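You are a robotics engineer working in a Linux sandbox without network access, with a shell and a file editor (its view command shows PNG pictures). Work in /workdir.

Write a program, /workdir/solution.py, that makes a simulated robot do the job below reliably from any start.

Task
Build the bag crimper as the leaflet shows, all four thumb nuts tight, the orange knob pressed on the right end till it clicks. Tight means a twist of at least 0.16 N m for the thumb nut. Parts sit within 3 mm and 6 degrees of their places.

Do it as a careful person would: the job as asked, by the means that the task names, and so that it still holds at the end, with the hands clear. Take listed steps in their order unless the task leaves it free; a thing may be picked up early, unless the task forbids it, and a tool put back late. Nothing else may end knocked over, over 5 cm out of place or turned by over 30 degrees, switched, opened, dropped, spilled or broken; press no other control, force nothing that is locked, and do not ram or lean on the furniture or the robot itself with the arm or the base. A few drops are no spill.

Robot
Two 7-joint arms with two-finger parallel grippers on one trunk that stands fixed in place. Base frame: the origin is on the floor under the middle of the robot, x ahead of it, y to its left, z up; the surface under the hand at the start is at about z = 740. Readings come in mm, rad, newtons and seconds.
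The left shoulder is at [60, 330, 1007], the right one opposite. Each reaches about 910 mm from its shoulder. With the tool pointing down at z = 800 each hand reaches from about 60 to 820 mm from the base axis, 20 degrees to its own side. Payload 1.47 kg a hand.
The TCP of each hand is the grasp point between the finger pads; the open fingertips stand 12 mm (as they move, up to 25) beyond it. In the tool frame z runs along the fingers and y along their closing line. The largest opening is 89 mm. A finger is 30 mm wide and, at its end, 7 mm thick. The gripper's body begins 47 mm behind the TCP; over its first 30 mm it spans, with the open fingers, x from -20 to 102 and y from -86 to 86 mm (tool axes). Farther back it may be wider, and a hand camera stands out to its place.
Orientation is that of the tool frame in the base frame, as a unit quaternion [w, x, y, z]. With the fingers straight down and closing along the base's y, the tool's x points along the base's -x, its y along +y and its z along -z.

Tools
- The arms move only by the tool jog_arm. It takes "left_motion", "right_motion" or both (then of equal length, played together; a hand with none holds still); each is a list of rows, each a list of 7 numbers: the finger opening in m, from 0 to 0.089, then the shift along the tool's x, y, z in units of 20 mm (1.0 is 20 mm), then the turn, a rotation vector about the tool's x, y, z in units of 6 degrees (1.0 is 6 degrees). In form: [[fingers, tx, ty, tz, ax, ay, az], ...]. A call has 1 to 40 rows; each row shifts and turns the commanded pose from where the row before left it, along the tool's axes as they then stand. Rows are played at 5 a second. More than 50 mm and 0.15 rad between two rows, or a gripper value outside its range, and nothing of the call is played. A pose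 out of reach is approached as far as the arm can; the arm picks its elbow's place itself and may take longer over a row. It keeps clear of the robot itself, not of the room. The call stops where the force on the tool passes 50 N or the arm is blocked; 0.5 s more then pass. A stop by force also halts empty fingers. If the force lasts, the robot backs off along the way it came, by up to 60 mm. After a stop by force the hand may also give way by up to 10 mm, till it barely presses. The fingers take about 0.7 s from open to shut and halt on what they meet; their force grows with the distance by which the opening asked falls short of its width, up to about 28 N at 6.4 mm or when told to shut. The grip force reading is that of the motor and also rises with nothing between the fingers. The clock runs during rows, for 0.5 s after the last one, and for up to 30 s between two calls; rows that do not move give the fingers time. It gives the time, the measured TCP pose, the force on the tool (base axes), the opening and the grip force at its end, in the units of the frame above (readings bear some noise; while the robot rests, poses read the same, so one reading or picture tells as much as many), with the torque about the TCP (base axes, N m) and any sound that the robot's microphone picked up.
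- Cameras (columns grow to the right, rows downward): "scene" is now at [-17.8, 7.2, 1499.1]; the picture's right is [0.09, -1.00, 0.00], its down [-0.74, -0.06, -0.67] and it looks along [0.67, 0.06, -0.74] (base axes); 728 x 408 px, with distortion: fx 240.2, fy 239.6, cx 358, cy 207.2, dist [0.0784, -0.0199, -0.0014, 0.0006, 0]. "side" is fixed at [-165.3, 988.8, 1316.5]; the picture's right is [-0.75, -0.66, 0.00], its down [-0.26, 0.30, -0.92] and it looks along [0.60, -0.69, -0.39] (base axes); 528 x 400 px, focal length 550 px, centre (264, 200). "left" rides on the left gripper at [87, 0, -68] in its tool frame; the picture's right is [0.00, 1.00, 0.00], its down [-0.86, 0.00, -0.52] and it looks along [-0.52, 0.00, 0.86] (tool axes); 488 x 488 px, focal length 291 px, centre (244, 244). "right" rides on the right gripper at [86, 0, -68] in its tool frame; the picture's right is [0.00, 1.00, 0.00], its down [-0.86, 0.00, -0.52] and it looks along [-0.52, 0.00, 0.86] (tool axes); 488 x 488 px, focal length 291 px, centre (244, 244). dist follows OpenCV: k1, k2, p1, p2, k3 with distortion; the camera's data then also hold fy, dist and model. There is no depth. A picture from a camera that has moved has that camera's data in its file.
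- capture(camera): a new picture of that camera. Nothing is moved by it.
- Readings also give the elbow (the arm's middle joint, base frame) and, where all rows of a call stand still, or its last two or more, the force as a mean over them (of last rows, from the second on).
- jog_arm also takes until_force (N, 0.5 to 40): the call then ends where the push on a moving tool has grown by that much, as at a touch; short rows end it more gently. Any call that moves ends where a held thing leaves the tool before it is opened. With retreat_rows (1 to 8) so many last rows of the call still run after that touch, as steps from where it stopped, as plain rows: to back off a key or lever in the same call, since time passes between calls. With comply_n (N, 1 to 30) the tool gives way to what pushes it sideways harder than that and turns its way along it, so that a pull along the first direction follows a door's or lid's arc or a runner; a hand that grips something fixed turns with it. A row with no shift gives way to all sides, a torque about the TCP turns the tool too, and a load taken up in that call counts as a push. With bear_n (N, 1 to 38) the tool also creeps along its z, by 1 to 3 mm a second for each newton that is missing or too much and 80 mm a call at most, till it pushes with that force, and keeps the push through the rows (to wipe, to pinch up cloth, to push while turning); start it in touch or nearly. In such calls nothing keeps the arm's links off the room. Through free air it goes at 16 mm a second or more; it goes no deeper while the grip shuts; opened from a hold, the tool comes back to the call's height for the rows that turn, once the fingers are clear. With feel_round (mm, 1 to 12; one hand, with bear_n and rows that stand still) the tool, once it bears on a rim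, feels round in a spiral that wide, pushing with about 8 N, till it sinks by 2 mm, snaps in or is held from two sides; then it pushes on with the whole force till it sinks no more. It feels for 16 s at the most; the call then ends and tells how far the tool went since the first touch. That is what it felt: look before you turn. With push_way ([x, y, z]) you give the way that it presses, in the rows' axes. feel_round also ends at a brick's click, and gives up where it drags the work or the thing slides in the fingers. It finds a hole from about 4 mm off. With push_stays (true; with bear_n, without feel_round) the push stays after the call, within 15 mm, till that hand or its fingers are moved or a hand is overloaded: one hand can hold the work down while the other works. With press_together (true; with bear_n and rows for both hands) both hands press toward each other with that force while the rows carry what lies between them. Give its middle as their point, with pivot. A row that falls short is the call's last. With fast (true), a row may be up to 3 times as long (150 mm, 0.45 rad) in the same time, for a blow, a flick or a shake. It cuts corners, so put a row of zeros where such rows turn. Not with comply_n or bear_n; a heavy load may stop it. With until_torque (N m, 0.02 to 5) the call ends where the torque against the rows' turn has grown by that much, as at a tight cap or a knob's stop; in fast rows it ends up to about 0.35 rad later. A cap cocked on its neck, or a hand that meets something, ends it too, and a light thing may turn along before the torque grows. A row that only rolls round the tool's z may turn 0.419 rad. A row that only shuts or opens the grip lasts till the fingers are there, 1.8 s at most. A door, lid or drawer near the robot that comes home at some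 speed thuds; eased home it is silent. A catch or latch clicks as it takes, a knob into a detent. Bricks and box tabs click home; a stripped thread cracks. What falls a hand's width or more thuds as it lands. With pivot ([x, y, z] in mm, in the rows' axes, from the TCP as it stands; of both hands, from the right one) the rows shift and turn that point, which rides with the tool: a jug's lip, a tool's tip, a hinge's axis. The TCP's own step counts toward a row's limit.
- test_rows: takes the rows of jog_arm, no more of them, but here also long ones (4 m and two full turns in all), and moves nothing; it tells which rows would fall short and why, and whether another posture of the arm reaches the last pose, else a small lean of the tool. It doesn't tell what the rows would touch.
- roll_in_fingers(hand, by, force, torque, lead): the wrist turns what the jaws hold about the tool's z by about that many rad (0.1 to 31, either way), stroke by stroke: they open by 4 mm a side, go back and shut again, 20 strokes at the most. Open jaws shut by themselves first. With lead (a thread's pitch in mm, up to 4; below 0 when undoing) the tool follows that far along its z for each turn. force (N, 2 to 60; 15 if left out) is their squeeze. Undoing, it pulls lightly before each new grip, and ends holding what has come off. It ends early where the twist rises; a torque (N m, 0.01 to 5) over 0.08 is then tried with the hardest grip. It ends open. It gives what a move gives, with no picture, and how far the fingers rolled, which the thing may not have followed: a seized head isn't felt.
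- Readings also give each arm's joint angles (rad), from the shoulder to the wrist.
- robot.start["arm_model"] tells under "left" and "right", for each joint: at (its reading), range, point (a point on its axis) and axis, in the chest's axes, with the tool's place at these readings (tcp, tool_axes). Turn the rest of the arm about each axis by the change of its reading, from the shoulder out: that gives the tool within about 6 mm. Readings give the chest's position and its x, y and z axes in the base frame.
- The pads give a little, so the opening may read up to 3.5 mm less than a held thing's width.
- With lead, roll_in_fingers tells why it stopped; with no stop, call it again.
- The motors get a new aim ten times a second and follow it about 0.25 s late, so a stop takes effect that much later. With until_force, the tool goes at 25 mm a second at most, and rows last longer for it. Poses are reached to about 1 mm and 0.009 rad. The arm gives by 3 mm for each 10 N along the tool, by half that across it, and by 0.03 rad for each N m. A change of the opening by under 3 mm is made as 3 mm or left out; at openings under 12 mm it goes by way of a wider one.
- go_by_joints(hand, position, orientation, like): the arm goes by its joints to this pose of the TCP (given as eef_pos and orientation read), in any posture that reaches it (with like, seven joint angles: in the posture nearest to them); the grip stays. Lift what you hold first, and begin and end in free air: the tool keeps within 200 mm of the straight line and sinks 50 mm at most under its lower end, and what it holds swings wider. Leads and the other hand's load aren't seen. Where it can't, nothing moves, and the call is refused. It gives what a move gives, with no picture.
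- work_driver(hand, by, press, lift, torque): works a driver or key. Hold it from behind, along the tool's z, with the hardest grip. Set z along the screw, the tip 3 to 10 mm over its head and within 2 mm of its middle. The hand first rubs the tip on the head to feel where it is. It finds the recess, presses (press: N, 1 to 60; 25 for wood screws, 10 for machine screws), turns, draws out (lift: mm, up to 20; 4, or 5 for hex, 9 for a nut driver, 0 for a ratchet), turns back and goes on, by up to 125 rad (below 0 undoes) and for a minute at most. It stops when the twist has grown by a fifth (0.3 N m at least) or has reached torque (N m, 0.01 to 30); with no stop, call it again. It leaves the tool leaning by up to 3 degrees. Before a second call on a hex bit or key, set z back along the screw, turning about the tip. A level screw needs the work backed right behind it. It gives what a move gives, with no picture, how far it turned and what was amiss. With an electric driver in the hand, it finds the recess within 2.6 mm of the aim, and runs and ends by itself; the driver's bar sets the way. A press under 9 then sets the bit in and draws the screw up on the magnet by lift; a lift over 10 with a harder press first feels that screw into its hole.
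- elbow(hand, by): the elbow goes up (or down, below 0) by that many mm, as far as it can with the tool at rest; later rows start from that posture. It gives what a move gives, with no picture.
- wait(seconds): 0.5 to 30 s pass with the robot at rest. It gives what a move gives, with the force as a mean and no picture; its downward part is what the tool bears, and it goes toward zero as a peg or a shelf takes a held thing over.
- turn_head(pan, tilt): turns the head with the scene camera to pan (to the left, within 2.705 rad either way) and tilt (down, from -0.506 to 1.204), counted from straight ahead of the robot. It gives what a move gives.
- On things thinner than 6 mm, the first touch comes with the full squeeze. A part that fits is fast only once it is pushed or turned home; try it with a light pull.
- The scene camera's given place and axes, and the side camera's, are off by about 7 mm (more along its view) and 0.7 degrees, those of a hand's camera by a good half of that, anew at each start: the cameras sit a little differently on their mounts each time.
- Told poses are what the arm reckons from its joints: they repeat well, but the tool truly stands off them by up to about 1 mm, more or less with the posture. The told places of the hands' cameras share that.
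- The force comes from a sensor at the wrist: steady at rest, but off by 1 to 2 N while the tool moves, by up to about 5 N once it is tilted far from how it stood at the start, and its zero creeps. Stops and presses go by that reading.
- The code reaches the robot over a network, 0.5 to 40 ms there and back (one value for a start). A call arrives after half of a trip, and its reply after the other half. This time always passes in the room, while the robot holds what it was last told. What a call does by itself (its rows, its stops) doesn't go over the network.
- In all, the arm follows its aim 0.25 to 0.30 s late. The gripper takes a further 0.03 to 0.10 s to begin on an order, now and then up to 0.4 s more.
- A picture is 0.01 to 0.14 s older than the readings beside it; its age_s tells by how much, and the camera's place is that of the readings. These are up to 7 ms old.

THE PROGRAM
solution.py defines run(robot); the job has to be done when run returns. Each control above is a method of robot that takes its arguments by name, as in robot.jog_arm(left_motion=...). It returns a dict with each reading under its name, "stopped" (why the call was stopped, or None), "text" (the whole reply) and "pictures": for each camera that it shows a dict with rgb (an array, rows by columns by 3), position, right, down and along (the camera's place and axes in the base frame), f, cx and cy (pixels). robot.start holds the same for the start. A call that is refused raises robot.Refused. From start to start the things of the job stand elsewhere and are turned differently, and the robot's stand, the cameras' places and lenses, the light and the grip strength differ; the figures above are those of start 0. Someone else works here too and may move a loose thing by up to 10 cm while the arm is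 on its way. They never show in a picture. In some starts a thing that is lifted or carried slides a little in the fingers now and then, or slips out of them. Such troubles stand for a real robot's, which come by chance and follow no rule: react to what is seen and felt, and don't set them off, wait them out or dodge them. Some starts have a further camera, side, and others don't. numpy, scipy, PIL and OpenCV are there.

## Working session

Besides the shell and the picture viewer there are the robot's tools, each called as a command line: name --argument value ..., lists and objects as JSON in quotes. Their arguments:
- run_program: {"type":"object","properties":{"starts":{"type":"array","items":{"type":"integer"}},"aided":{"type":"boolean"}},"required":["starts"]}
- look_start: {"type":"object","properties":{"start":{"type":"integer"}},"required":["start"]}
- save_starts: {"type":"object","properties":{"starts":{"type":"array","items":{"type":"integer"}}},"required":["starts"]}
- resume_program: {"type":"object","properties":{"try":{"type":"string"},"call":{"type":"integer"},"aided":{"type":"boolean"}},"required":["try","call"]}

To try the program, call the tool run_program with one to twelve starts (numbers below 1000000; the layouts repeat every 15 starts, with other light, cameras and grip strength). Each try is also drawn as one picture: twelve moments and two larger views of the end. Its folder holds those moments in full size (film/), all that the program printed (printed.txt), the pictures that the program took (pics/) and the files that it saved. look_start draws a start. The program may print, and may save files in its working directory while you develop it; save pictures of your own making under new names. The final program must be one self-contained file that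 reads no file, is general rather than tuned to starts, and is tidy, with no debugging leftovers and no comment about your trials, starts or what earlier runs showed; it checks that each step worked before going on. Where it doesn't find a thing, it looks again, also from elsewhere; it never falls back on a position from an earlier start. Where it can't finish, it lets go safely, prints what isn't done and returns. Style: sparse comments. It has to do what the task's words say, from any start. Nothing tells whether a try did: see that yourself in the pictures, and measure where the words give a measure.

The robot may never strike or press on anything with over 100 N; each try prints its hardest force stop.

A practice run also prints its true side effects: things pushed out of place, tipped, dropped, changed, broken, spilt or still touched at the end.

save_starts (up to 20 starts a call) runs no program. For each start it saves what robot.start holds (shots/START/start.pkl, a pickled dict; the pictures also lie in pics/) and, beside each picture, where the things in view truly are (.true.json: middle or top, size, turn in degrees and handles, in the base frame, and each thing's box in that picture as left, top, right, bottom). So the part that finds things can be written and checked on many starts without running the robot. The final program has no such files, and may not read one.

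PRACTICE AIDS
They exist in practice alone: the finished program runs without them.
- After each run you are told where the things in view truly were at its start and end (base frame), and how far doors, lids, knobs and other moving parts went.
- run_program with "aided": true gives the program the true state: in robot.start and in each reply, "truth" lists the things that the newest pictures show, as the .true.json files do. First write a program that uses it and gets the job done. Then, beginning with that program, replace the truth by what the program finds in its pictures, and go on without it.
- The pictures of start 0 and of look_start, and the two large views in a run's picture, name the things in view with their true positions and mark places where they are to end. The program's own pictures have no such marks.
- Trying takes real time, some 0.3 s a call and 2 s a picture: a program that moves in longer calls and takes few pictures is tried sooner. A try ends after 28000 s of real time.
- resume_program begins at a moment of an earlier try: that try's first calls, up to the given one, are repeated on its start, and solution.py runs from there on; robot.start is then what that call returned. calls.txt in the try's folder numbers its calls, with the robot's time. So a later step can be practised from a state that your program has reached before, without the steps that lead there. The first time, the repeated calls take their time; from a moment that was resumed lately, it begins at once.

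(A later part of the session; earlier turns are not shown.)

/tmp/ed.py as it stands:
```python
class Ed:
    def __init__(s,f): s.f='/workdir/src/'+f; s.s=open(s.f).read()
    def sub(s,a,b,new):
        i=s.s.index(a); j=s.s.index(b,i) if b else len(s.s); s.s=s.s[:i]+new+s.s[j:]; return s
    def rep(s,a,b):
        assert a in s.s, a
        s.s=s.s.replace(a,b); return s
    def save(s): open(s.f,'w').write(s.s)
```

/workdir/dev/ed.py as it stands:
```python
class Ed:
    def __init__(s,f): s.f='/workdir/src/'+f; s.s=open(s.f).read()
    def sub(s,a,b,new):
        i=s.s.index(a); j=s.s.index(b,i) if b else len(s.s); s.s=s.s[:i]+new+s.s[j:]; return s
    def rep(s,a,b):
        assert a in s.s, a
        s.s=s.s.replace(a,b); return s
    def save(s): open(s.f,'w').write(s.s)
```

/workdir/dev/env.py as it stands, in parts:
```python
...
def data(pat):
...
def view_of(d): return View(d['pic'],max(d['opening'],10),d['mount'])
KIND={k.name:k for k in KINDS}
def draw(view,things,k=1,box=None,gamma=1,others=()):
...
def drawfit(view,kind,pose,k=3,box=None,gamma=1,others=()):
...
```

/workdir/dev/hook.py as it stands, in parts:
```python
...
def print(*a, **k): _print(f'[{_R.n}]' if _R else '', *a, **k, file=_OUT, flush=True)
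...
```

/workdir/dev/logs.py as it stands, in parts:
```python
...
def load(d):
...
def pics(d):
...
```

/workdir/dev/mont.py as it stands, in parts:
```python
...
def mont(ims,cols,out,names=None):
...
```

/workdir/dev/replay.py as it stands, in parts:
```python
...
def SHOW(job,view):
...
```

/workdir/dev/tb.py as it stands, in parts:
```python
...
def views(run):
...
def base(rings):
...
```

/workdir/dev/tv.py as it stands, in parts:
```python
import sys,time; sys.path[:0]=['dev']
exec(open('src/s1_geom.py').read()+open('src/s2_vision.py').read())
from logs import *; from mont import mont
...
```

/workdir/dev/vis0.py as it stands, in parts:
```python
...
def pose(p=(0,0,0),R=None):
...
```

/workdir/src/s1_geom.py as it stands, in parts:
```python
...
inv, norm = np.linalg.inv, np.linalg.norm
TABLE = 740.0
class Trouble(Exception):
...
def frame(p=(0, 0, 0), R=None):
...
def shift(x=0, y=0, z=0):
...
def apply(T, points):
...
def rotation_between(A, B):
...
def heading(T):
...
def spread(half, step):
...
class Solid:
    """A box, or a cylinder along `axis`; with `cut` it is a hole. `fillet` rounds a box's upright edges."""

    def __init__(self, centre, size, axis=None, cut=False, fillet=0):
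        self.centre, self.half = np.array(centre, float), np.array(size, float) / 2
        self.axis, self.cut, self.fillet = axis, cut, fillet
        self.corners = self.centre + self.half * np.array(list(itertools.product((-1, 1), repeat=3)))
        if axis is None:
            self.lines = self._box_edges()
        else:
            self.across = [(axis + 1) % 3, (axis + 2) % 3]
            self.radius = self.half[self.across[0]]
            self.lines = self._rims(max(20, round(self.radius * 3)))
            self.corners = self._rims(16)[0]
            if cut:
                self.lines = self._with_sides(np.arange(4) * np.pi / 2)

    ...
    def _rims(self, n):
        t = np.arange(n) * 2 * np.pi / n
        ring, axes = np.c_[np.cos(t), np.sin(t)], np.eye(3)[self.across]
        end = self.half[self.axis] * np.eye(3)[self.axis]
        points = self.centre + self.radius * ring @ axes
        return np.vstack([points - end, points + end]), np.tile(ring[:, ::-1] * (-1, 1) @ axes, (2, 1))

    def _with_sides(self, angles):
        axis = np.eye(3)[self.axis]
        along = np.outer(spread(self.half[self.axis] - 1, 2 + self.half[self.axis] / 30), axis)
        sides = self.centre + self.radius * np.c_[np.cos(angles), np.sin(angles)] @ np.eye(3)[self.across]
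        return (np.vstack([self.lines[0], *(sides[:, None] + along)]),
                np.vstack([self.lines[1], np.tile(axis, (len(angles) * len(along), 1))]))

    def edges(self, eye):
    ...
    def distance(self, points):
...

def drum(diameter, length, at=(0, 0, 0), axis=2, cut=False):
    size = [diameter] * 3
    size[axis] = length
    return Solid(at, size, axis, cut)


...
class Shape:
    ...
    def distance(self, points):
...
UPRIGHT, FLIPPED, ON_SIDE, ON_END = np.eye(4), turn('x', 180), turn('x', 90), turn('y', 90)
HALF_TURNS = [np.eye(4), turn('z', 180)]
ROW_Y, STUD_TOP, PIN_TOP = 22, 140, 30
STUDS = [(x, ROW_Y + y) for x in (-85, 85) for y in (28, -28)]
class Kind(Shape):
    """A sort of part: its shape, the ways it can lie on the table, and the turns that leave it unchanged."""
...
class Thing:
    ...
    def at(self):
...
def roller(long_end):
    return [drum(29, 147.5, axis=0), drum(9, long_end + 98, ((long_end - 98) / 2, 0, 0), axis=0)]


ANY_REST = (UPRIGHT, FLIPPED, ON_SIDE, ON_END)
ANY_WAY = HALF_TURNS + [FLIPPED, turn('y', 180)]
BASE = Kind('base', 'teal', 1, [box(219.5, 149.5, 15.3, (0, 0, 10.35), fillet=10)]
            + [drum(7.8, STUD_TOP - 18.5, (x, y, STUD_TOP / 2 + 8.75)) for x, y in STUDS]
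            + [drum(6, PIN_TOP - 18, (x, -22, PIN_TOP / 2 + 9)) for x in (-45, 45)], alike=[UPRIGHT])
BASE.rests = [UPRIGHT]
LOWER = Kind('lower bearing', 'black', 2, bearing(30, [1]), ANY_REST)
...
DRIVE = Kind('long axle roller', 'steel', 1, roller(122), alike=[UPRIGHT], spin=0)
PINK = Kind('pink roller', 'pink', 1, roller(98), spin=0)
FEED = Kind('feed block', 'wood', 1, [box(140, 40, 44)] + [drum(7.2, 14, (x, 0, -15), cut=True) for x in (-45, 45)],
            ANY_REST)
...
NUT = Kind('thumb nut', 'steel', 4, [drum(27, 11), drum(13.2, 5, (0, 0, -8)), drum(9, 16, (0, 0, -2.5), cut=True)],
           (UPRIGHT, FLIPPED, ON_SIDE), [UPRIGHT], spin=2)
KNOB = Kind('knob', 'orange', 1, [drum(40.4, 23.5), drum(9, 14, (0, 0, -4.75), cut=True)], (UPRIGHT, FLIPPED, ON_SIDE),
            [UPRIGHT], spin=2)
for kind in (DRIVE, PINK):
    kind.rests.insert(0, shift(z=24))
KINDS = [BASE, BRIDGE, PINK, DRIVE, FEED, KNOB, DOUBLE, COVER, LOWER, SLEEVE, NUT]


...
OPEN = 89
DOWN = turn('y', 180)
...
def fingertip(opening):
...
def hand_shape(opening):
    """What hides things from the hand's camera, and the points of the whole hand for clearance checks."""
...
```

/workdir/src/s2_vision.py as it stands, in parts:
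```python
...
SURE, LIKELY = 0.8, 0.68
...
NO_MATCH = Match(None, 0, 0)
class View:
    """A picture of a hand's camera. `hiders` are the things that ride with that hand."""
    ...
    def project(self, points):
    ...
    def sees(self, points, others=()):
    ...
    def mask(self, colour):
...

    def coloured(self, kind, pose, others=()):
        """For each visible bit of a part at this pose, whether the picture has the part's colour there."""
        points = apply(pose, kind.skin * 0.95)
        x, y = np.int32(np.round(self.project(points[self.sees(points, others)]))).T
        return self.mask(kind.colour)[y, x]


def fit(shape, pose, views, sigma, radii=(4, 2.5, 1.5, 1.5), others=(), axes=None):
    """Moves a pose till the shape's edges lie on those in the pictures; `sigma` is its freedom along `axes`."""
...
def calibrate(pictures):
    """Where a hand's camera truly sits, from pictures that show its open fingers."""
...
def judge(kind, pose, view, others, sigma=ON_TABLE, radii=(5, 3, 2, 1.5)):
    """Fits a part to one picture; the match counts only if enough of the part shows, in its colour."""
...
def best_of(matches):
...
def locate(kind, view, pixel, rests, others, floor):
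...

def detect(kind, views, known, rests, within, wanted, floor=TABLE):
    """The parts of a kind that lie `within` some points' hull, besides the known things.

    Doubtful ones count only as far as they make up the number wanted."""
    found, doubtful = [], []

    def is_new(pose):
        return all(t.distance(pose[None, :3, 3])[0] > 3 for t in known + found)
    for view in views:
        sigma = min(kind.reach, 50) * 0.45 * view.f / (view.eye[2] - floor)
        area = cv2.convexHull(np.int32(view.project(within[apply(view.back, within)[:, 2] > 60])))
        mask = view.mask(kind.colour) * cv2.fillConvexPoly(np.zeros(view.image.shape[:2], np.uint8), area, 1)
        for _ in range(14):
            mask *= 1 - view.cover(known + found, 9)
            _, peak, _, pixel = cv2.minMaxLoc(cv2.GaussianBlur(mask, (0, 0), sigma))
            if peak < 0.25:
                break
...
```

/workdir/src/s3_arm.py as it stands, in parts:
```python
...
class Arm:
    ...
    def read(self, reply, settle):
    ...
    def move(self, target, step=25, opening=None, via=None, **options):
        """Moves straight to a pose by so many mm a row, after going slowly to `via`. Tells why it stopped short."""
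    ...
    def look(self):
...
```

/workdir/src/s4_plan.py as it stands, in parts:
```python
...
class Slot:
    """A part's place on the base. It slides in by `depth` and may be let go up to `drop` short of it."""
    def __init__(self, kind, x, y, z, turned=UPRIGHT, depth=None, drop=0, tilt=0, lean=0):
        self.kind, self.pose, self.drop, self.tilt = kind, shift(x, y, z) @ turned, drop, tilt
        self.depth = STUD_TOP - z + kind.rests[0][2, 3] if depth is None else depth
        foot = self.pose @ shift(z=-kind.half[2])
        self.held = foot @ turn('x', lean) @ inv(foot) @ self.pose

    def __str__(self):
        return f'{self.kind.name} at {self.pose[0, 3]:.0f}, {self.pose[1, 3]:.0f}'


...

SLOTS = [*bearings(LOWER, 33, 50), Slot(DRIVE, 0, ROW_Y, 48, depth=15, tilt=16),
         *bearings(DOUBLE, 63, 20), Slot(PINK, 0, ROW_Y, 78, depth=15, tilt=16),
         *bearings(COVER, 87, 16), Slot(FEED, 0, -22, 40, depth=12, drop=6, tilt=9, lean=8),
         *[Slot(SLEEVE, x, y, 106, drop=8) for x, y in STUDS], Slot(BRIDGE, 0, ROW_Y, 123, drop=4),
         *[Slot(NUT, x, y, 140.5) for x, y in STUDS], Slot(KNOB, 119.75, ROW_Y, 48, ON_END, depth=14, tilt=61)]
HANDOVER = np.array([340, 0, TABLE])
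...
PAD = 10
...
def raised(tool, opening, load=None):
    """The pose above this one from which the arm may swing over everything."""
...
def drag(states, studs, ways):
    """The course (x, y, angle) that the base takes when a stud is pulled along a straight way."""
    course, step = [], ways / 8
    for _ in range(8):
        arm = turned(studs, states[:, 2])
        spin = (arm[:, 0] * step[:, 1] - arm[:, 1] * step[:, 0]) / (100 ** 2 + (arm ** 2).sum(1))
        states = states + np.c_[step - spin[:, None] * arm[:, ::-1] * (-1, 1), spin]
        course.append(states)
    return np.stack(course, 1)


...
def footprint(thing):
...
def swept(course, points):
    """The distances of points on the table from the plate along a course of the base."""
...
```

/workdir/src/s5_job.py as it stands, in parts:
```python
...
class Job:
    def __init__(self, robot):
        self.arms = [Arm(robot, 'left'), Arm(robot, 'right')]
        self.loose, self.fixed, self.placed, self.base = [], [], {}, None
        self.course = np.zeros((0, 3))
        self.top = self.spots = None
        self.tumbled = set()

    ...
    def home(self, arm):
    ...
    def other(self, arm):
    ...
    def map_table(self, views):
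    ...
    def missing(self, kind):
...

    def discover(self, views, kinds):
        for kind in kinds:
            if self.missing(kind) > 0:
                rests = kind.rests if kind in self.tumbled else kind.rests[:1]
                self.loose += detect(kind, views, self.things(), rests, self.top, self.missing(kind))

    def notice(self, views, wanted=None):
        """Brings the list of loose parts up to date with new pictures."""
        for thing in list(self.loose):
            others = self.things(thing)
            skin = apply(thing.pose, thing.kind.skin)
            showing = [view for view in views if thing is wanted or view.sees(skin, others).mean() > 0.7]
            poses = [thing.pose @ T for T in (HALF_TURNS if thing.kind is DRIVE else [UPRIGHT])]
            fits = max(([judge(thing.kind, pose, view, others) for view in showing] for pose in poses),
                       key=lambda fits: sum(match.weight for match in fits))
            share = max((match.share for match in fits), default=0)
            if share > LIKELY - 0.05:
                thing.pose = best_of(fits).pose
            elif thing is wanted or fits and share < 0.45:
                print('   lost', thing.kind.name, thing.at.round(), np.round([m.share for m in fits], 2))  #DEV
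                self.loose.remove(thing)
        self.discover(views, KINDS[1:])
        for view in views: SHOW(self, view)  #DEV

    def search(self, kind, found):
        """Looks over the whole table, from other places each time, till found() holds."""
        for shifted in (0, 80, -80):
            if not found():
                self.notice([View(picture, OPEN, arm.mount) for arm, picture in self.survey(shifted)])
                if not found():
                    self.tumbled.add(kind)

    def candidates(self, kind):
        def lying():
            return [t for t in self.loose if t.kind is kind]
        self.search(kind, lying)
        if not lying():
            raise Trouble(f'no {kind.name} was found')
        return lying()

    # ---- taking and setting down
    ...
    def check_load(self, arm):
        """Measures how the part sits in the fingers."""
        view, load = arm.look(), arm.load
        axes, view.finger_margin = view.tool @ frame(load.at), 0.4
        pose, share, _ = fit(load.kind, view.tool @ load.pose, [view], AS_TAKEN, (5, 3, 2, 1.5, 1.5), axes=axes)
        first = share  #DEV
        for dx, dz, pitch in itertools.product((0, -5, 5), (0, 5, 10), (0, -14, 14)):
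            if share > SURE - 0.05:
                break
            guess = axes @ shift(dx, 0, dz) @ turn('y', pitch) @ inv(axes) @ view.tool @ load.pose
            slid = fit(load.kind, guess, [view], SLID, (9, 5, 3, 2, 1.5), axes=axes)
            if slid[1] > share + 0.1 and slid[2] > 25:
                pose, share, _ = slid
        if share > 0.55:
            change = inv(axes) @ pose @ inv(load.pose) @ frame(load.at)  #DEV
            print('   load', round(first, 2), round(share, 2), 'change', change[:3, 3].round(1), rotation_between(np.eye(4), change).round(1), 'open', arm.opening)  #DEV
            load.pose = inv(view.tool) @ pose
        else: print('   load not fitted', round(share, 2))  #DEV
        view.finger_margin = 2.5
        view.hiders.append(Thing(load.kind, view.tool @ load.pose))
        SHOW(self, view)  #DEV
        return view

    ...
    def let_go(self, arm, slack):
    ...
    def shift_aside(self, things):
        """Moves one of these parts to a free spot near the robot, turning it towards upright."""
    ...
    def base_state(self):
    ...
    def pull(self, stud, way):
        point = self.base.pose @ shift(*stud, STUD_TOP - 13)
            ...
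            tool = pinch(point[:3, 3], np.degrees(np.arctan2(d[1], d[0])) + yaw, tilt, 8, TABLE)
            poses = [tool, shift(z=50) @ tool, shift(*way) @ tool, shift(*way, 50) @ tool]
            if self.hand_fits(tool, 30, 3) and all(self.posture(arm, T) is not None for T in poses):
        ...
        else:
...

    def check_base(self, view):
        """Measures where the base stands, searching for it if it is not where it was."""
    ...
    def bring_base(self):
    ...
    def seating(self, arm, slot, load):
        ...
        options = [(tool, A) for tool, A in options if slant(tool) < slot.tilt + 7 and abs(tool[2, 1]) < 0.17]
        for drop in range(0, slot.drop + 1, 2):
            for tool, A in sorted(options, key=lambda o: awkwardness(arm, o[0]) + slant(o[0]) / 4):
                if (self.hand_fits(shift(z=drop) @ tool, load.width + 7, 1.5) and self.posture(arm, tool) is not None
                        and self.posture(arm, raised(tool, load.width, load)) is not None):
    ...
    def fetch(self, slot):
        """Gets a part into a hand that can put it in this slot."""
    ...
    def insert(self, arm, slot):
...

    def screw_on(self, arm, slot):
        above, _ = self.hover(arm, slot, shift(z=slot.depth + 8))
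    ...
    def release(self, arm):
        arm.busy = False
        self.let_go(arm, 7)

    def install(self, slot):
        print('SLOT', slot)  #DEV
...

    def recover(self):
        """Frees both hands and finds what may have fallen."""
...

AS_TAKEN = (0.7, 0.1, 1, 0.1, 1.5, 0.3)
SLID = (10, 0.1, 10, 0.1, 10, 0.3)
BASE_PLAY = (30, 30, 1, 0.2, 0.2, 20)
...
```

View /workdir/pics/v.png

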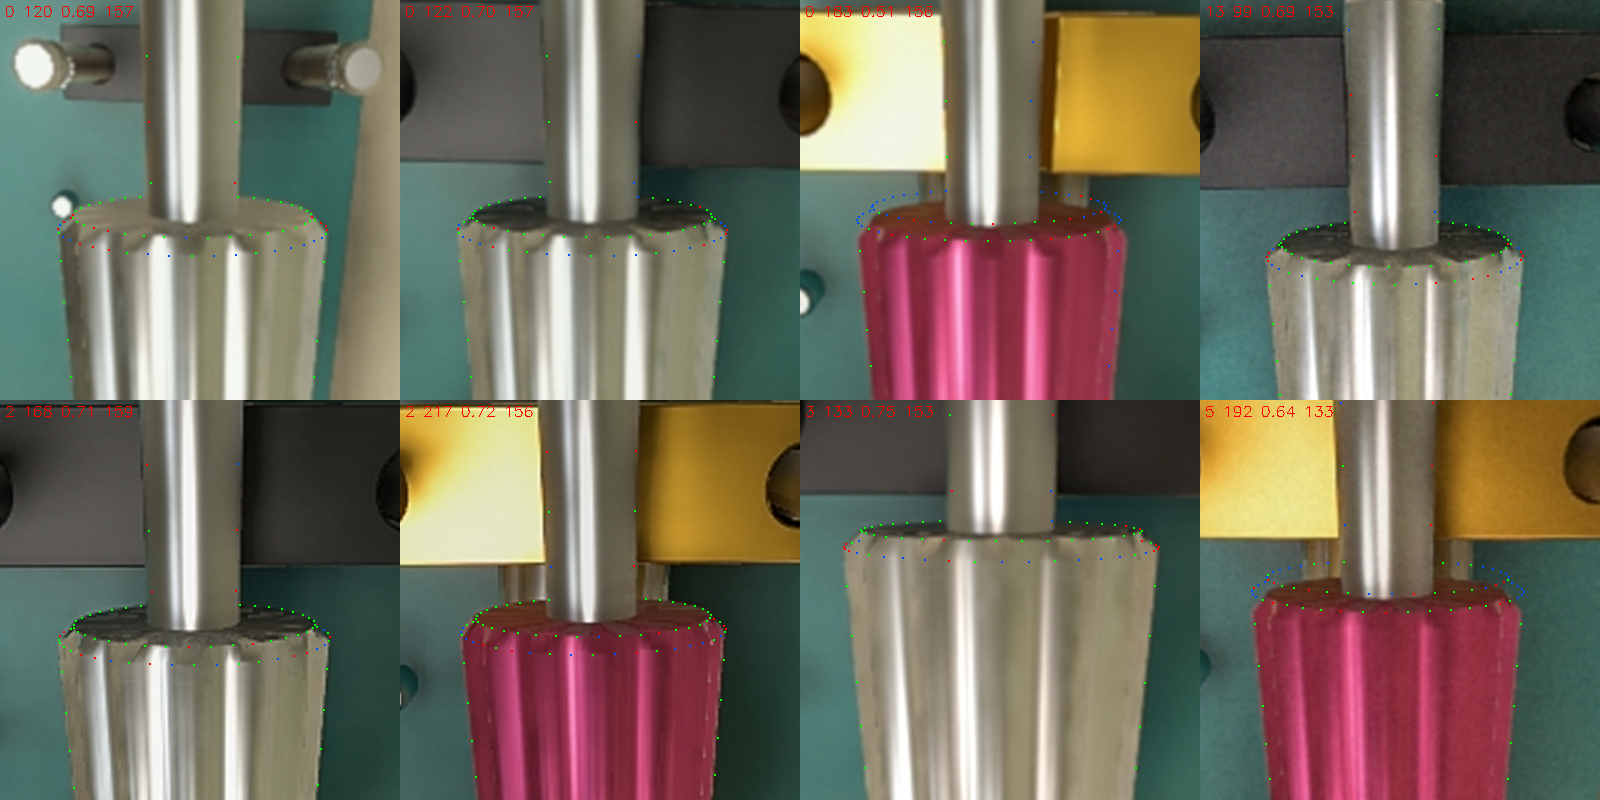

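```bash
cd /workdir && cat > /tmp/e.py <<'E'
from ed import Ed
e=Ed('s1_geom.py')
e.rep('''with `cut` it is a hole. `fillet` rounds a box's upright edges."""''','''with `cut` it is a hole.

    `fillet` rounds a box's upright edges or a cylinder's rims."""''')
e.rep("self.lines = self._rims(max(20, round(self.radius * 3)))","self.lines = self._rims(0 if fillet else max(20, round(self.radius * 3)))")
e.rep("t = np.arange(n) * 2 * np.pi / n","t = np.linspace(0, 2 * np.pi, n, endpoint=False)")
e.rep('''def drum(diameter, length, at=(0, 0, 0), axis=2, cut=False):''','''def drum(diameter, length, at=(0, 0, 0), axis=2, cut=False, fillet=0):''')
e.rep("return Solid(at, size, axis, cut)","return Solid(at, size, axis, cut, fillet)")
e.rep("along = np.outer(spread(self.half[self.axis] - 1, 2 + self.half[self.axis] / 30), axis)","along = np.outer(spread(self.half[self.axis] - 1, 2 + min(self.half[self.axis] / 30, 1)), axis)")
e.save()
E
PYTHONPATH=dev python /tmp/e.py
cat > dev/t8.py <<'E'
exec(open('/workdir/dev/env.py').read())
D=[d for d in data('012*') if d['load'] and 'roller' in d['load'][0] and not (d['run'][9:]=='2' and d['n']>220)]
def rol(end,D1,L1,D2,L2): return Kind('r','steel',1,[drum(D1,L1,axis=0,fillet=1),drum(D2,L2,axis=0),drum(9,end+98,((end-98)/2,0,0),axis=0)])
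first={}
for d in D: first.setdefault((d['run'],d['load'][0]),d['load'][1])
for dims,sig in (((29.4,145,26,147.6),(1.5,.3,1,.1,1.5,.3)),((29.6,145,26,148),(1.5,.3,1,.1,1.5,.3)),((29.6,145,27,148),(1.5,.3,1,.1,1.5,.3)),((29.6,145,25,148),(1.5,.3,1,.1,1.5,.3)),((29.6,145,26,148),(1.5,.3,1,.1,.5,.3))):
    R=[]
    for d in D:
        K=rol(122 if 'long' in d['load'][0] else 98,*dims)
        v=view_of(d); v.finger_margin=0.4; p0=first[d['run'],d['load'][0]]
        ax=v.tool@frame(p0[:3,3])
        m=fit(K,v.tool@p0,[v],sig,(9,5,3,2,1.5),axes=ax)
        c=inv(ax)@m.pose@inv(p0)@frame(p0[:3,3])
        R.append([m.share,*c[:3,3],*rotation_between(np.eye(4),c)[1:]])
    R=np.array(R); print(dims,R.mean(0).round(2),R.std(0).round(2),R[:,0].min().round(2)); print('    ',R[:,1].round(1))
E
python dev/t8.py
```

```text
 (29.4, 145, 26, 147.6) [ 0.84 -0.17  0.02 -0.82  0.3   0.04] [0.06 0.69 0.07 0.93 0.26 0.16] 0.67
      [-0.7 -0.7  0.3  0.4  1.1  1.1  0.7  0.7 -0.6 -0.6 -0.6 -0.2 -0.2  0.   0.1 -0.1 -0.1 -0.7 -0.6 -1.4 -1.5]
 (29.6, 145, 26, 148) [ 0.84 -0.46  0.02 -0.36  0.22  0.05] [0.07 0.7  0.07 0.92 0.37 0.15] 0.65
      [-0.9 -1.   0.  -0.   0.8  0.8  0.4  0.4 -0.8 -1.4 -0.8 -0.5 -0.5 -0.2 -0.2 -0.4 -0.4 -0.9 -0.9 -1.7 -1.7]
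 (29.6, 145, 27, 148) [ 0.82 -0.52  0.02 -0.29  0.02  0.04] [0.07 0.67 0.08 0.88 0.34 0.15] 0.65
      [-1.  -1.   0.  -0.1  0.7  0.6  0.3  0.1 -0.9 -1.3 -0.9 -0.6 -0.5 -0.2 -0.1 -0.4 -0.4 -1.  -0.9 -1.8 -1.7]
 (29.6, 145, 25, 148) [ 0.8  -0.5   0.02 -0.32  0.29  0.04] [0.05 0.63 0.08 0.84 0.44 0.15] 0.68
      [-0.9 -0.9  0.1 -0.5  0.8  0.2  0.5 -0.1 -0.7 -1.4 -0.9 -0.4 -0.4 -0.1 -0.2 -0.3 -0.3 -0.9 -0.9 -1.6 -1.7]
 (29.6, 145, 26, 148) [ 0.84 -0.44  0.02 -0.4   0.19  0.04] [0.07 0.68 0.08 0.93 0.19 0.16] 0.65
      [-1.  -1.   0.  -0.   0.8  0.8  0.4  0.4 -0.8 -0.8 -0.8 -0.5 -0.4 -0.2 -0.2 -0.4 -0.4 -0.9 -0.9 -1.7 -1.7]
```

```bash
cd /workdir && cat > /tmp/e.py <<'E'
from ed import Ed
e=Ed('s1_geom.py')
e.rep("return [drum(29, 147.5, axis=0), drum(9,","return [drum(29.5, 145, axis=0, fillet=2), drum(26, 147.6, axis=0), drum(9,").save()
E
PYTHONPATH=dev python /tmp/e.py; sed -n '/^.256/,/SLOT feed/p' runs/012_start3/dev.txt | cut -c1-250; grep -h "seated" runs/012*/dev.txt | awk '{printf "%s ", $3}'; echo; cat > dev/t9.py <<'E'
exec(open('/workdir/dev/env.py').read())
ims=[]
for d in data('012_start5'):
    if 98<d['n']<108:
        v=view_of(d); p=[p for k,p in d['loose'] if 'long' in k]
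        if p:
            o=[Thing(KIND[k],q) for k,q in d['loose'] if 'long' not in k]
            ms=[judge(DRIVE,p[0]@T,v,o) for T in HALF_TURNS]; print(d['n'],[(round(heading(m.pose)),round(m.share,2),m.count,round(m.weight)) for m in ms])
            ims+=[drawfit(v,DRIVE,m.pose,2,(170,0,320,340)) for m in ms]
d=[d for d in data('012_start3') if d['n']>256][:1][0]; print(d['n']); ims.append(draw(view_of(d),[],2,(100,0,400,340)))
mont(ims,len(ims),'/workdir/pics/v.png')
E
python dev/t9.py
```

```text
[256]    load 0.9 0.9 change [-0.3 -0.   0.4] [-0.  -0.3 -0.1] open 18.1
[256]    base fit 0.99 128 [524.7  -6.9 738.6] [-0.02 -0.05] -94.01
[256]    off [0.1 0.2 0.7] [-0.1 -0.5 -0.3] drop 14
[259]    down [ 0.3  0.3 -0.4] 13.8
[262]    base fit 0.86 246 [524.5  -6.7 738.4] [0.05 0.1 ] -93.98
[262]    seated 0.5 [-0.4  0.6 -1.4]
[262] SLOT feed block at 0, -22
0.94 0.95 0.86 0.99 1.0 0.88 1.0 1.0 0.97 0.94 0.84 1.0 1.0 0.91 0.99 0.99 0.9 0.91 0.53 1.0 0.87 0.8 0.99 0.54 0.79 0.96 0.85 1.0 0.66 0.7 0.96 0.5 0.94 0.97 0.8 0.98 1.0 0.82 1.0 0.96 
 101 [(-177, np.float64(0.64), 207, 19), (2, np.float64(0.79), 191, 45)]
 103 [(2, np.float64(0.8), 194, 49), (-178, np.float64(0.85), 206, 62)]
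 105 [(-178, np.float64(0.82), 207, 56), (2, np.float64(0.81), 194, 51)]
 107 [(2, np.float64(0.78), 194, 45), (-178, np.float64(0.84), 207, 59)]
 262
```

View /workdir/pics/v.png

```text
read_image /workdir/pics/v.png failed: ret.returncode=1, ret.stderr=b'convert: the picture is 5400x680 pixels; each side may be at most 4096\n'
```

```bash
cd /workdir && cat > dev/t10.py <<'E'
exec(open('/workdir/dev/env.py').read())
things=[Thing(BASE,np.eye(4))]+[Thing(s.kind,s.pose) for s in SLOTS[:8]]
for depth in (10,7):
 for lean in (0,5,8,10,12):
  out=[]
  for drop in (2,4,6,8):
    s=Slot(FEED,0,-22,40,lean=lean)
    tool=shift(z=drop)@s.held@shift(z=22-depth)@DOWN@shift(z=-(fingertip(40)-PAD))@shift(z=-PAD)@shift(z=0)
    tool=shift(z=drop)@s.held@shift(z=22-depth-PAD+0)@DOWN@shift(z=-fingertip(40))
    r=[]
    for op in (40,44,47):
        P=apply(tool,hand_shape(op)[1]); r.append(min(t.distance(P).min() for t in things))
    out.append(np.round(r,1))
  print(depth,lean,*out)
E
python dev/t10.py
```

```text
 10 0 [-7.5 -8.  -7.9] [-5.8 -6.1 -6.3] [-4.  -5.1 -6.7] [-3.2 -5.2 -6.7]
 10 5 [-1.3 -2.2 -2.6] [ 0.1 -0.6 -2. ] [ 1.4 -0.5 -1.9] [ 1.2 -0.8 -2.3]
 10 8 [2.5 1.5 1. ] [3.8 2.4 0.8] [3.9 1.9 0.3] [3.6 1.6 0.1]
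 10 10 [5.  4.1 2.9] [5.9 3.8 2.3] [5.5 3.5 2. ] [5.3 3.3 1.8]
 10 12 [7.6 5.9 4.4] [7.4 5.4 4. ] [7.1 5.2 3.7] [6.7 4.6 3.1]
 7 0 [-4.9 -5.1 -6.5] [-3.2 -5.2 -6.7] [-3.2 -5.1 -6.5] [-2.9 -4.9 -6.5]
 7 5 [ 1.  -0.3 -1.7] [ 1.7 -0.3 -1.9] [ 1.3 -0.7 -2.2] [ 1.1 -0.8 -2.2]
 7 8 [4.5 2.5 1. ] [4.1 2.1 0.6] [3.9 2.  0.5] [3.7 1.7 0.1]
 7 10 [6.2 4.2 2.7] [5.9 3.9 2.5] [5.6 3.6 2. ] [5.1 3.1 1.6]
 7 12 [7.9 5.9 4.5] [7.6 5.5 4. ] [7.  5.  3.5] [6.6 4.7 3.2]
```

```bash
cd /workdir && sed -n '/SLOT pink/,/SLOT bearing/p' runs/012_start2/dev.txt | grep -v "base fit\| stop " | cut -c1-150 | head -40; grep -B3 -A7 SLIP runs/012_start2/dev.txt | cut -c1-130; grep -h " load " runs/012*/dev.txt | grep -v take | awk '$3!=$4 || $3=="not"' | cut -c1-90 | head -30
```

```text
[207] SLOT pink roller at 0, 22
[209]    lost bridge [ 665. -566.  747.] [0]
[209]  take right pink roller [ 720. -362.  764.] slant 0 open 53.0 load [ 0.   0.  14.7]
[215]    load 0.7 0.7 change [-0.4  0.   0.7] [-0.   1.1 -0.1] open 28.7
[217]    load 0.67 0.67 change [-0.  -0.   0.1] [-0.  -0.7 -0.1] open 28.7
[217]    off [ 0.3  0.  -2.2] [0.7 0.4 0.2] drop 0
[218]    caught at 8.1 of 15
[219]    felt [-0.1  1. ] 5.4 [-1.6  6.1  6.8] t: 418.7 | the right tool went since the first touch: [-0.4, 0.7, -1.3]
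[220]    caught at 5.5 of 15
[221]    felt [0. 2.] 3.9 [3.4 0.6 3.3] t: 437.0 | the right tool went since the first touch: [0.1, 0.6, -1.7]
[222]    caught at 4.0 of 15
[223]    felt [1.1 1.3] 3.6 [-7.2  8.4  5.4] t: 455.3 | the right tool went since the first touch: [1.5, -0.3, -0.5]
[224]    caught at 3.6 of 15
[225]    felt [0.1 2.3] 2.5 [2.8 0.  3.7] t: 473.6 | the right tool went since the first touch: [-1.0, 0.9, -0.6]
[225] the pink roller at 0, 22 did not go in
[227]    load 0.39 0.67 change [ 2.9 -0.  -4.8] [0.  4.4 0.1] open 28.7
[227]  set down pink roller [ 340. -200.  764.] slant 5
[232] SLOT pink roller at 0, 22
[234]  take right pink roller [ 341. -198.  764.] slant 0 open 53.0 load [ 0.   0.  14.7]
[240]    load 0.38 0.77 change [-6.6 -0.1  8.7] [ 0.   0.7 -0.3] open 28.7
[242]    load 0.74 0.74 change [ 0.   0.  -0.1] [-0.  -0.  -0.1] open 28.7
[242]    off [ 0.2  0.2 -2.4] [-0.7  0.1 -0.4] drop 0
[243]    caught at 6.4 of 15
[244]    felt [-0.1  4. ] 3.8 [-3.2 -2.1  5.8] t: 520.0 | the right tool went since the first touch: [-0.8, 3.6, -1.5]
[245]    caught at 3.6 of 15
[246]    felt [0.4 4.7] 1.8 [-9.2  7.3  4.2] t: 538.3 | the right tool went since the first touch: [0.5, 0.5, -1.9]
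[246]    down [-9.2  7.3  4.2] 1.8
[249]    seated 0.8 [0.7 1.1 6.1]
[249] SLOT bearing cover at -85, 22
[313]  set down feed block [ 480. -240.  762.] slant 0
[316]    stop stopped in row 8 (right hand): the force on the tool changed by as muc [ 0.4  0.2 -1.4] [-0.2 -0.2 -3.2]
[320]  take right feed block [ 480. -240.  762.] slant 0 open 64.0 load [ 0.   0.  25.9]
[324]    SLIP jog_arm [ 480. -241.  974.] 0.0 stopped in row 11 (right hand): the held thing left the tool; the commanded pose is 
[324] the feed block slipped out
[327] SLOT feed block at 0, -22
[346]    found bridge [ 665. -566.  747.] 55 [0. 0. 1.] 1.0
[346]    found feed block [ 476. -240.  760.] -2 [-0.  1.  0.] 0.97
[346]    found feed block [ 653. -750.  810.] -141 [-1.  0.  0.] 0.86
[346]    found feed block [ 790. -750.  810.] -113 [-1.  0.  0.] 0.84
[348]    lost feed block [ 476. -240.  760.] [0.59]
--
[375]  set down feed block [ 480. -240.  762.] slant 0
[378]    stop stopped in row 8 (right hand): the force on the tool changed by as muc [ 0.5  0.  -1.5] [ 0.5 -0.7 -3. ]
[382]  take right feed block [ 480. -240.  762.] slant 0 open 64.0 load [ 0.   0.  25.9]
[386]    SLIP jog_arm [ 479. -240.  933.] 0.0 stopped in row 10 (right hand): the held thing left the tool; the commanded pose is 
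[386] the feed block slipped out
[390] SLOT feed block at 0, -22
[392]    lost feed block [ 496. -752.  810.] [0]
[394]    lost feed block [ 653. -750.  810.] [0]
[394]    lost feed block [ 790. -750.  810.] [0]
[412]    found feed block [ 481. -235.  760.] -6 [-0.  1.  0.] 0.94
[412]    found feed block [ 790. -750.  810.] -135 [-1.  0.  0.] 0.84
[29]    load 0.57 0.71 change [-2.5  0.   2.7] [ -0.  -14.2  -0. ] open 42.2
[242]    load 0.75 0.85 change [-1.4  0.   1.1] [-0.   0.4  0.2] open 39.4
[302]    load 0.73 0.84 change [-1.5  0.   0.3] [-0.   0.3  0.2] open 39.4
[329]    load 0.72 0.83 change [-1.4  0.1  0.1] [-0.   0.2  0.2] open 39.4
[365]    load 0.75 0.86 change [-1.3  0.   0.5] [-0.   0.2  0.3] open 39.4
[389]    load 0.74 0.84 change [-2.2  0.1  0.9] [-0.   0.4  0.3] open 39.4
[413]    load 0.72 0.83 change [-1.5  0.1  0.3] [-0.   0.3  0.2] open 39.4
[500]    load 0.73 0.83 change [-1.6  0.1  0.1] [-0.   0.4  0.2] open 39.4
[75]    load 0.66 0.79 change [-2.2 -0.   2.5] [-0.   2.2  0. ] open 18.2
[168]    load 0.56 0.66 change [3.8 0.  5.2] [-0.  -5.4  0.1] open 28.7
[227]    load 0.39 0.67 change [ 2.9 -0.  -4.8] [0.  4.4 0.1] open 28.7
[240]    load 0.38 0.77 change [-6.6 -0.1  8.7] [ 0.   0.7 -0.3] open 28.7
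[297]    load 0.41 0.87 change [-0.6  0.1  5.9] [0.  0.9 0.1] open 18.5
[133]    load 0.61 0.74 change [ 3.2  0.  -1. ] [-0.  -0.2 -0. ] open 28.8
[205]    load 0.73 0.88 change [-1.5 -0.   2.8] [ 0.  -0.5 -0.2] open 18.1
[241]    load 0.64 0.82 change [-2.3  0.   2.4] [ 0.  -1.7 -0.2] open 76.0
[282]    load 0.75 0.86 change [-1.1 -0.   0.1] [-0.   0.1  0. ] open 39.6
[239]    load 0.72 0.84 change [-3.  -0.   0.2] [-0.   0.7  0.1] open 40.0
[362]    load 0.74 0.85 change [-0.7 -0.  -0.2] [-0.   0.9 -0. ] open 39.6
```

```bash
cd /workdir && cat > dev/t9.py <<'E'
exec(open('/workdir/dev/env.py').read())
ims=[];names=[]
for d in data('012_start2'):
    if d['n'] in (327,348,390):
        v=view_of(d); px=v.project(np.array([[476,-240,760.]]))[0]
        ms=[locate(FEED,v,px,[r],[],TABLE) for r in FEED.rests]
        print(d['n'],[(round(float(m.share),2),m.count) for m in ms], v.mask('wood')[int(px[1]),int(px[0])])
        ims.append(drawfit(v,FEED,best_of(ms).pose,1)); names.append(d['n'])
ims.append(np.uint8(np.dstack([v.mask('wood'),v.mask('gold'),v.mask('orange')])*255)); names.append('m')
mont(ims,4,'/workdir/pics/v.png',names)
E
python dev/t9.py
```

```text
 327 [(0.8, 137), (0.63, 177), (0.58, 138), (0.4, 176)] 1.0
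 348 [(0.82, 136), (0.64, 176), (0.55, 137), (0.31, 176)] 1.0
 390 [(0.81, 137), (0.64, 177), (0.52, 138), (0.39, 176)] 1.0
```

View /workdir/pics/v.png

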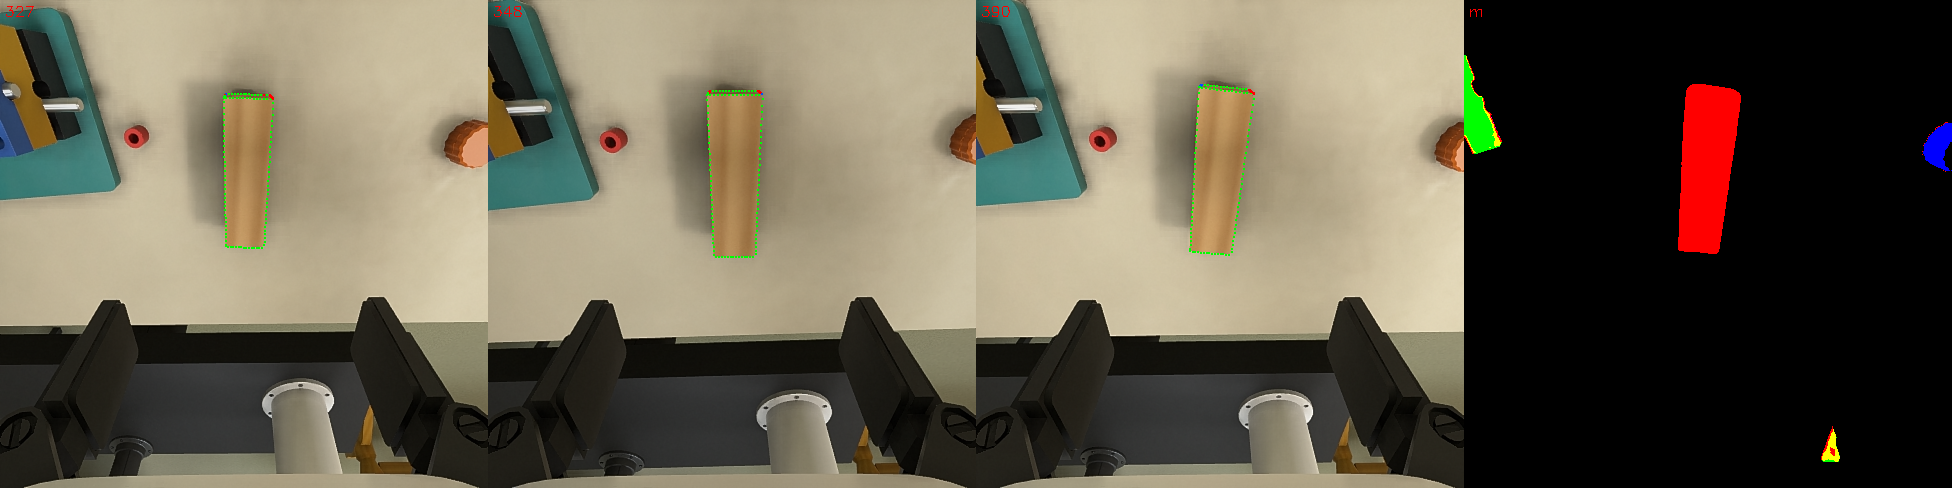

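```bash
cd /workdir && cat > /tmp/e.py <<'E'
from ed import Ed
e=Ed('s1_geom.py')
e.rep("ANY_REST = (UPRIGHT, FLIPPED, ON_SIDE, ON_END)","ANY_REST = (UPRIGHT, ON_SIDE, ON_END, FLIPPED)")
e.rep("for x in (-45, 45)],\n            ANY_REST)","for x in (-45, 45)],\n            (UPRIGHT, ON_END, ON_SIDE, FLIPPED))")
e.rep("(UPRIGHT, FLIPPED, ON_SIDE)","(UPRIGHT, ON_SIDE, FLIPPED)")
e.rep("for kind in (DRIVE, PINK):\n    kind.rests.insert(0, shift(z=24))\n","for kind in (DRIVE, PINK):\n    kind.rests.insert(0, shift(z=24))\nLONG_END = Shape([drum(9, 20, (112, 0, 0), axis=0)])\n")
e.rep("ROW_Y, STUD_TOP, PIN_TOP = 22, 140, 30","ROW_Y, PLATE_TOP, STUD_TOP, PIN_TOP = 22, 18, 140, 30")
e.save()

e=Ed('s2_vision.py')
e.rep('''    found, doubtful = [], []

    def is_new(pose):
        return all(t.distance(pose[None, :3, 3])[0] > 3 for t in known + found)
''','''    found, doubtful, border = [], [], cv2.convexHull(np.float32(within[:, :2]))

    def is_new(pose):
        return (cv2.pointPolygonTest(border, pose[:2, 3].tolist(), True) > 30
                and all(t.distance(pose[None, :3, 3])[0] > 3 for t in known + found))
''')
e.rep('''def detect(''','''def long_end_ahead(pose, views):
    """The pose of the long axle roller, turned end for end if the pictures show its long end behind."""
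    ahead, behind = (fit(LONG_END, pose @ T, views, (1, 0.3, 0.3, 0.1, 0.1, 0.1), (2.5, 1.5)) for T in HALF_TURNS)
    print('   long end', round(ahead.share, 2), ahead.count, round(behind.share, 2), behind.count)  #DEV
    return pose @ HALF_TURNS[int((behind.share - 0.45) * behind.count > (ahead.share - 0.45) * ahead.count)]


def detect(''')
e.rep('''    def coloured(self, kind, pose, others=()):
        """For each visible bit of a part at this pose, whether the picture has the part's colour there."""''','''    def coloured(self, kind, pose, others=(), colour=None):
        """For each visible bit of a part at this pose, whether the picture has the part's colour there."""''')
e.rep("return self.mask(kind.colour)[y, x]","return self.mask(colour or kind.colour)[y, x]")
e.save()

e=Ed('s4_plan.py')
e.rep("Slot(DRIVE, 0, ROW_Y, 48,","Slot(DRIVE, 0, ROW_Y, 47,").rep("Slot(PINK, 0, ROW_Y, 78,","Slot(PINK, 0, ROW_Y, 77,").rep("ROW_Y, 48, ON_END","ROW_Y, 47, ON_END")
e.rep("depth=12, drop=6, tilt=9, lean=8","depth=12, drop=8, tilt=9, lean=9")
e.rep("        self.held = foot @","        self.drops = range(6 if lean else 0, drop + 1, 2)\n        self.held = foot @")
e.rep("self.kind, self.pose, self.drop, self.tilt = kind, shift(x, y, z) @ turned, drop, tilt","self.kind, self.pose, self.tilt = kind, shift(x, y, z) @ turned, tilt")
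e.rep("foot = self.pose @ shift(z=-kind.half[2])","foot = self.pose @ shift(z=2 - kind.half[2])")
e.rep('''    def __str__(self):''','''    def holds(self, pose):
        """Whether a part with this pose on the base is home."""
        axes = [0, 1, 2] if self.kind.spin is None else [self.kind.spin]
        aligned = any(((self.pose @ A)[:3, axes] * pose[:3, axes]).sum(0).min() > 0.996 for A in self.kind.alike)
        return aligned and (np.abs((pose - self.pose)[:3, 3]) < (2, 2, 3)).all()

    def __str__(self):''')
e.save()

e=Ed('s5_job.py')
e.rep("poses = [tool, shift(z=50) @ tool, shift(*way) @ tool, shift(*way, 50) @ tool]","poses = [T @ U for T in (UPRIGHT, shift(*way)) for U in (tool, raised(tool, 30))]")
e.sub("    def discover(","    def search(",'''    def discover(self, views, kinds):
        for kind in kinds:
            if self.missing(kind) > 0:
                rests = kind.rests if kind in self.tumbled else kind.rests[:1]
                self.loose += detect(kind, views, self.things(), rests, self.top, self.missing(kind))
            if self.missing(kind) > 0 and kind in self.tumbled:
                self.discover_on_base(views, kind)

    def discover_on_base(self, views, kind):
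        if self.slot and self.slot.kind is kind:
            match = best_of(self.along_slot(self.slot, view) for view in views)
            if match.share > LIKELY:
                self.loose.append(Thing(kind, match.pose))
                return
        plate = apply(self.base.pose, BASE.body[0].corners * 1.3)
        others = self.things(self.base)
        self.loose += detect(kind, views, others, kind.rests, plate, self.missing(kind), TABLE + PLATE_TOP)

    def along_slot(self, slot, view):
        """The best match for a part that is in its slot or has stuck on the way there."""
        others, best = self.things(self.placed.get(slot)), NO_MATCH
        for height in np.arange(0, slot.depth + 4, 4):
            match = judge(slot.kind, self.base.pose @ shift(z=height) @ slot.pose, view, others, (1, 1, 3, 1, 1, 1))
            best = best_of([best, match])
            if height == 0 and match.share > SURE:
                break
        return best

    def notice(self, views, wanted=None):
        """Brings the list of loose parts up to date with new pictures. The wanted part must show in them."""
        for thing in list(self.loose):
            kind, others = thing.kind, self.things(thing)
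            skin = apply(thing.pose, kind.skin)
            showing = [view for view in views if thing is wanted or view.sees(skin, others).mean() > 0.7]
            match = best_of(judge(kind, thing.pose, view, others) for view in showing)
            if thing is wanted and kind in self.tumbled:
                floor = skin[:, 2].min() if skin[:, 2].min() > TABLE + 12 else TABLE
                rival = locate(kind, views[0], views[0].project(thing.at), kind.rests, others, floor)
                if rival.weight > match.weight + 8 and norm(rival.pose[:3, 3] - thing.at) < 20:
                    match = rival
            if match.share > LIKELY - 0.05:
                thing.pose = long_end_ahead(match.pose, showing) if kind is DRIVE else match.pose
            elif thing is wanted or any(view.coloured(kind, thing.pose, others, 'table').mean() > 0.7 for view in showing):
                print('   lost', kind.name, thing.at.round(), round(match.share, 2))  #DEV
                self.loose.remove(thing)
        self.discover(views, KINDS[1:])
        for view in views: SHOW(self, view)  #DEV

''')
e.rep("self.top = self.spots = None","self.top = self.spots = self.slot = None")
e.rep("AS_TAKEN, (5, 3, 2, 1.5, 1.5), axes=axes)","AS_TAKEN, (8, 5, 3, 2, 1.5), axes=axes)")
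e.rep("AS_TAKEN = (0.7, 0.1, 1, 0.1, 1.5, 0.3)\nSLID = (10, 0.1, 10, 0.1, 10, 0.3)","AS_TAKEN = (1.2, 0.2, 1.2, 0.1, 1, 0.3)\nSLID = (10, 0.2, 10, 0.1, 10, 0.3)")
e.rep("for drop in range(0, slot.drop + 1, 2):","for drop in slot.drops:")
e.rep("load.width + 7, 1.5)","load.width + 5, 1.5)")
e.rep("        self.let_go(arm, 7)","        self.let_go(arm, 5)")
e.rep('''    def screw_on(''','''    def lay_in(self, arm, slot):
        """Lays a roller in its grooves, midway between the bearings so that the next ones pass its ends."""
        self.insert(arm, slot)
        for _ in range(3):
            self.check_base(self.check_load(arm))
            off = (inv(self.base.pose) @ arm.pose @ arm.load.pose)[0, 3]
            print('   roller off', round(off, 1))  #DEV
            if abs(off) < 0.9:
                return
            aim = frame(self.base.pose[:3, 0] * -off) @ arm.aim
            arm.move(aim, 2, via=shift(z=3) @ aim, until_force=4)

    def screw_on(''')
e.sub("    def install(self","    def recover(",'''    def clear_base(self, slot):
        """Takes stray parts off the base, unless one has come to rest in this slot."""
        for _ in range(6):
            strays = [t for t in self.loose if swept(self.base_state(), footprint(t)).min() == 0]
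            for thing in strays:
                if thing.kind is slot.kind not in (NUT, KNOB) and slot.holds(inv(self.base.pose) @ thing.pose):
                    self.loose.remove(thing)
                    self.placed[slot] = thing
                    return
            if not strays:
                return
            self.shift_aside(strays)
        raise Trouble('the base could not be cleared')

    def verify(self, slot, view):
        self.check_base(view)
        match = self.along_slot(slot, view)
        print('   seated', round(match.share, 2), match.count, (inv(self.base.pose) @ match.pose - slot.pose)[:3, 3].round(1))  #DEV
        if match.share > LIKELY:
            pose = long_end_ahead(match.pose, [view]) if slot.kind is DRIVE else match.pose
            if not slot.holds(inv(self.base.pose) @ pose):
                del self.placed[slot]
                self.loose.append(Thing(slot.kind, pose))
                raise Trouble(f'the {slot} does not sit right')

    def install(self, slot):
        print('SLOT', slot)  #DEV
        self.slot = slot
        self.clear_base(slot)
        if slot in self.placed:
            return
        self.bring_base()
        arm = self.fetch(slot)
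        way = {DRIVE: self.lay_in, PINK: self.lay_in, NUT: self.screw_on, KNOB: self.press_on}.get(slot.kind, self.insert)
        way(arm, slot)
        for hand in (arm, self.other(arm)):
            if hand is arm or hand.busy:
                self.release(hand)
        self.placed[slot] = Thing(slot.kind, self.base.pose @ slot.pose)
        view = arm.look()
        if slot.kind in (NUT, KNOB):  #DEV
            print('   seated', self.along_slot(slot, view)[1:], (inv(self.base.pose) @ self.along_slot(slot, view).pose - slot.pose)[:3, 3].round(1)); return  #DEV
        self.verify(slot, view)

''')
e.rep("        for _ in range(8):\n            things = self.candidates","        for _ in range(6):\n            things = self.candidates")
e.save()
E
PYTHONPATH=dev python /tmp/e.py; cat > dev/t11.py <<'E'
exec(open('/workdir/dev/env.py').read())
for d in data('012*'):
    p=[p for k,p in d['loose'] if 'long' in k]
    v=view_of(d)
    if p and not d['load'] and v.sees(apply(p[0],DRIVE.skin)).mean()>.7:
        m=judge(DRIVE,p[0],v,[])
        print(d['run'],d['n'],round(m.share,2),round(heading(m.pose)),end=''); long_end_ahead(m.pose,[v])
class _Robot:
    class Refused(Exception): pass
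class R0:
    def __init__(s,L): s.start=L[0][2]
for r in ('012_start2','012_start0','012_start3'):
    L=logs.load('/workdir/runs/'+r); job=Job(R0(L)); P=[(c,p) for i,c,p,_ in logs.pics('/workdir/runs/'+r)][:8]
    M={a:calibrate([p for c,p in P if c==a]) for a in ('left','right')}
    job.map_table([View(p,OPEN,M[c]) for c,p in P]); print(cv2.convexHull(np.float32(job.top[:,:2]))[:,0].tolist())
E
python dev/t11.py | cut -c1-330
```

```text
 012_start0 60 0.74 -179    long end 0 0 0.03 36
 012_start0 114 0.79 -180    long end 0.72 47 0.07 46
 012_start13 38 0.9 172    long end 0.9 48 0.23 48
 012_start13 48 0.85 172    long end 0.9 48 0 0
 012_start13 91 0.9 172    long end 0.77 47 0.32 47
 012_start2 83 0.8 -169    long end 0.79 48 0.04 48
 012_start2 91 0.92 -169    long end 0.62 47 0.28 47
 012_start2 160 0.86 -169    long end 0.79 47 0.13 47
 012_start3 50 0.89 -180    long end 0.43 14 0 0
 012_start3 60 0.89 -180    long end 0.81 47 0 0
 012_start3 125 0.87 180    long end 0.74 47 0.0 30
 012_start5 36 0.94 -178    long end 0 0 0 0
 012_start5 48 0.85 -178    long end 1.0 18 0.1 48
 012_start5 101 0.64 -177    long end 0.74 47 0.03 34
 012_start5 103 0.8 2    long end 0.44 36 0.77 47
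 012_start5 105 0.82 -178    long end 0.83 47 0.44 36
 012_start5 107 0.78 2    long end 0.22 36 0.47 47
 [[980.0, 480.0], [240.0, 480.0], [220.0, -140.0], [220.0, -800.0], [600.0, -800.0], [920.0, -760.0], [980.0, -740.0]]
 [[980.0, 520.0], [320.0, 520.0], [240.0, 480.0], [220.0, 160.0], [200.0, -460.0], [200.0, -800.0], [520.0, -800.0], [740.0, -760.0], [940.0, -720.0], [980.0, -700.0]]
 [[980.0, 420.0], [180.0, 420.0], [160.0, 320.0], [120.0, -20.0], [100.0, -200.0], [100.0, -700.0], [300.0, -800.0], [980.0, -800.0]]
```

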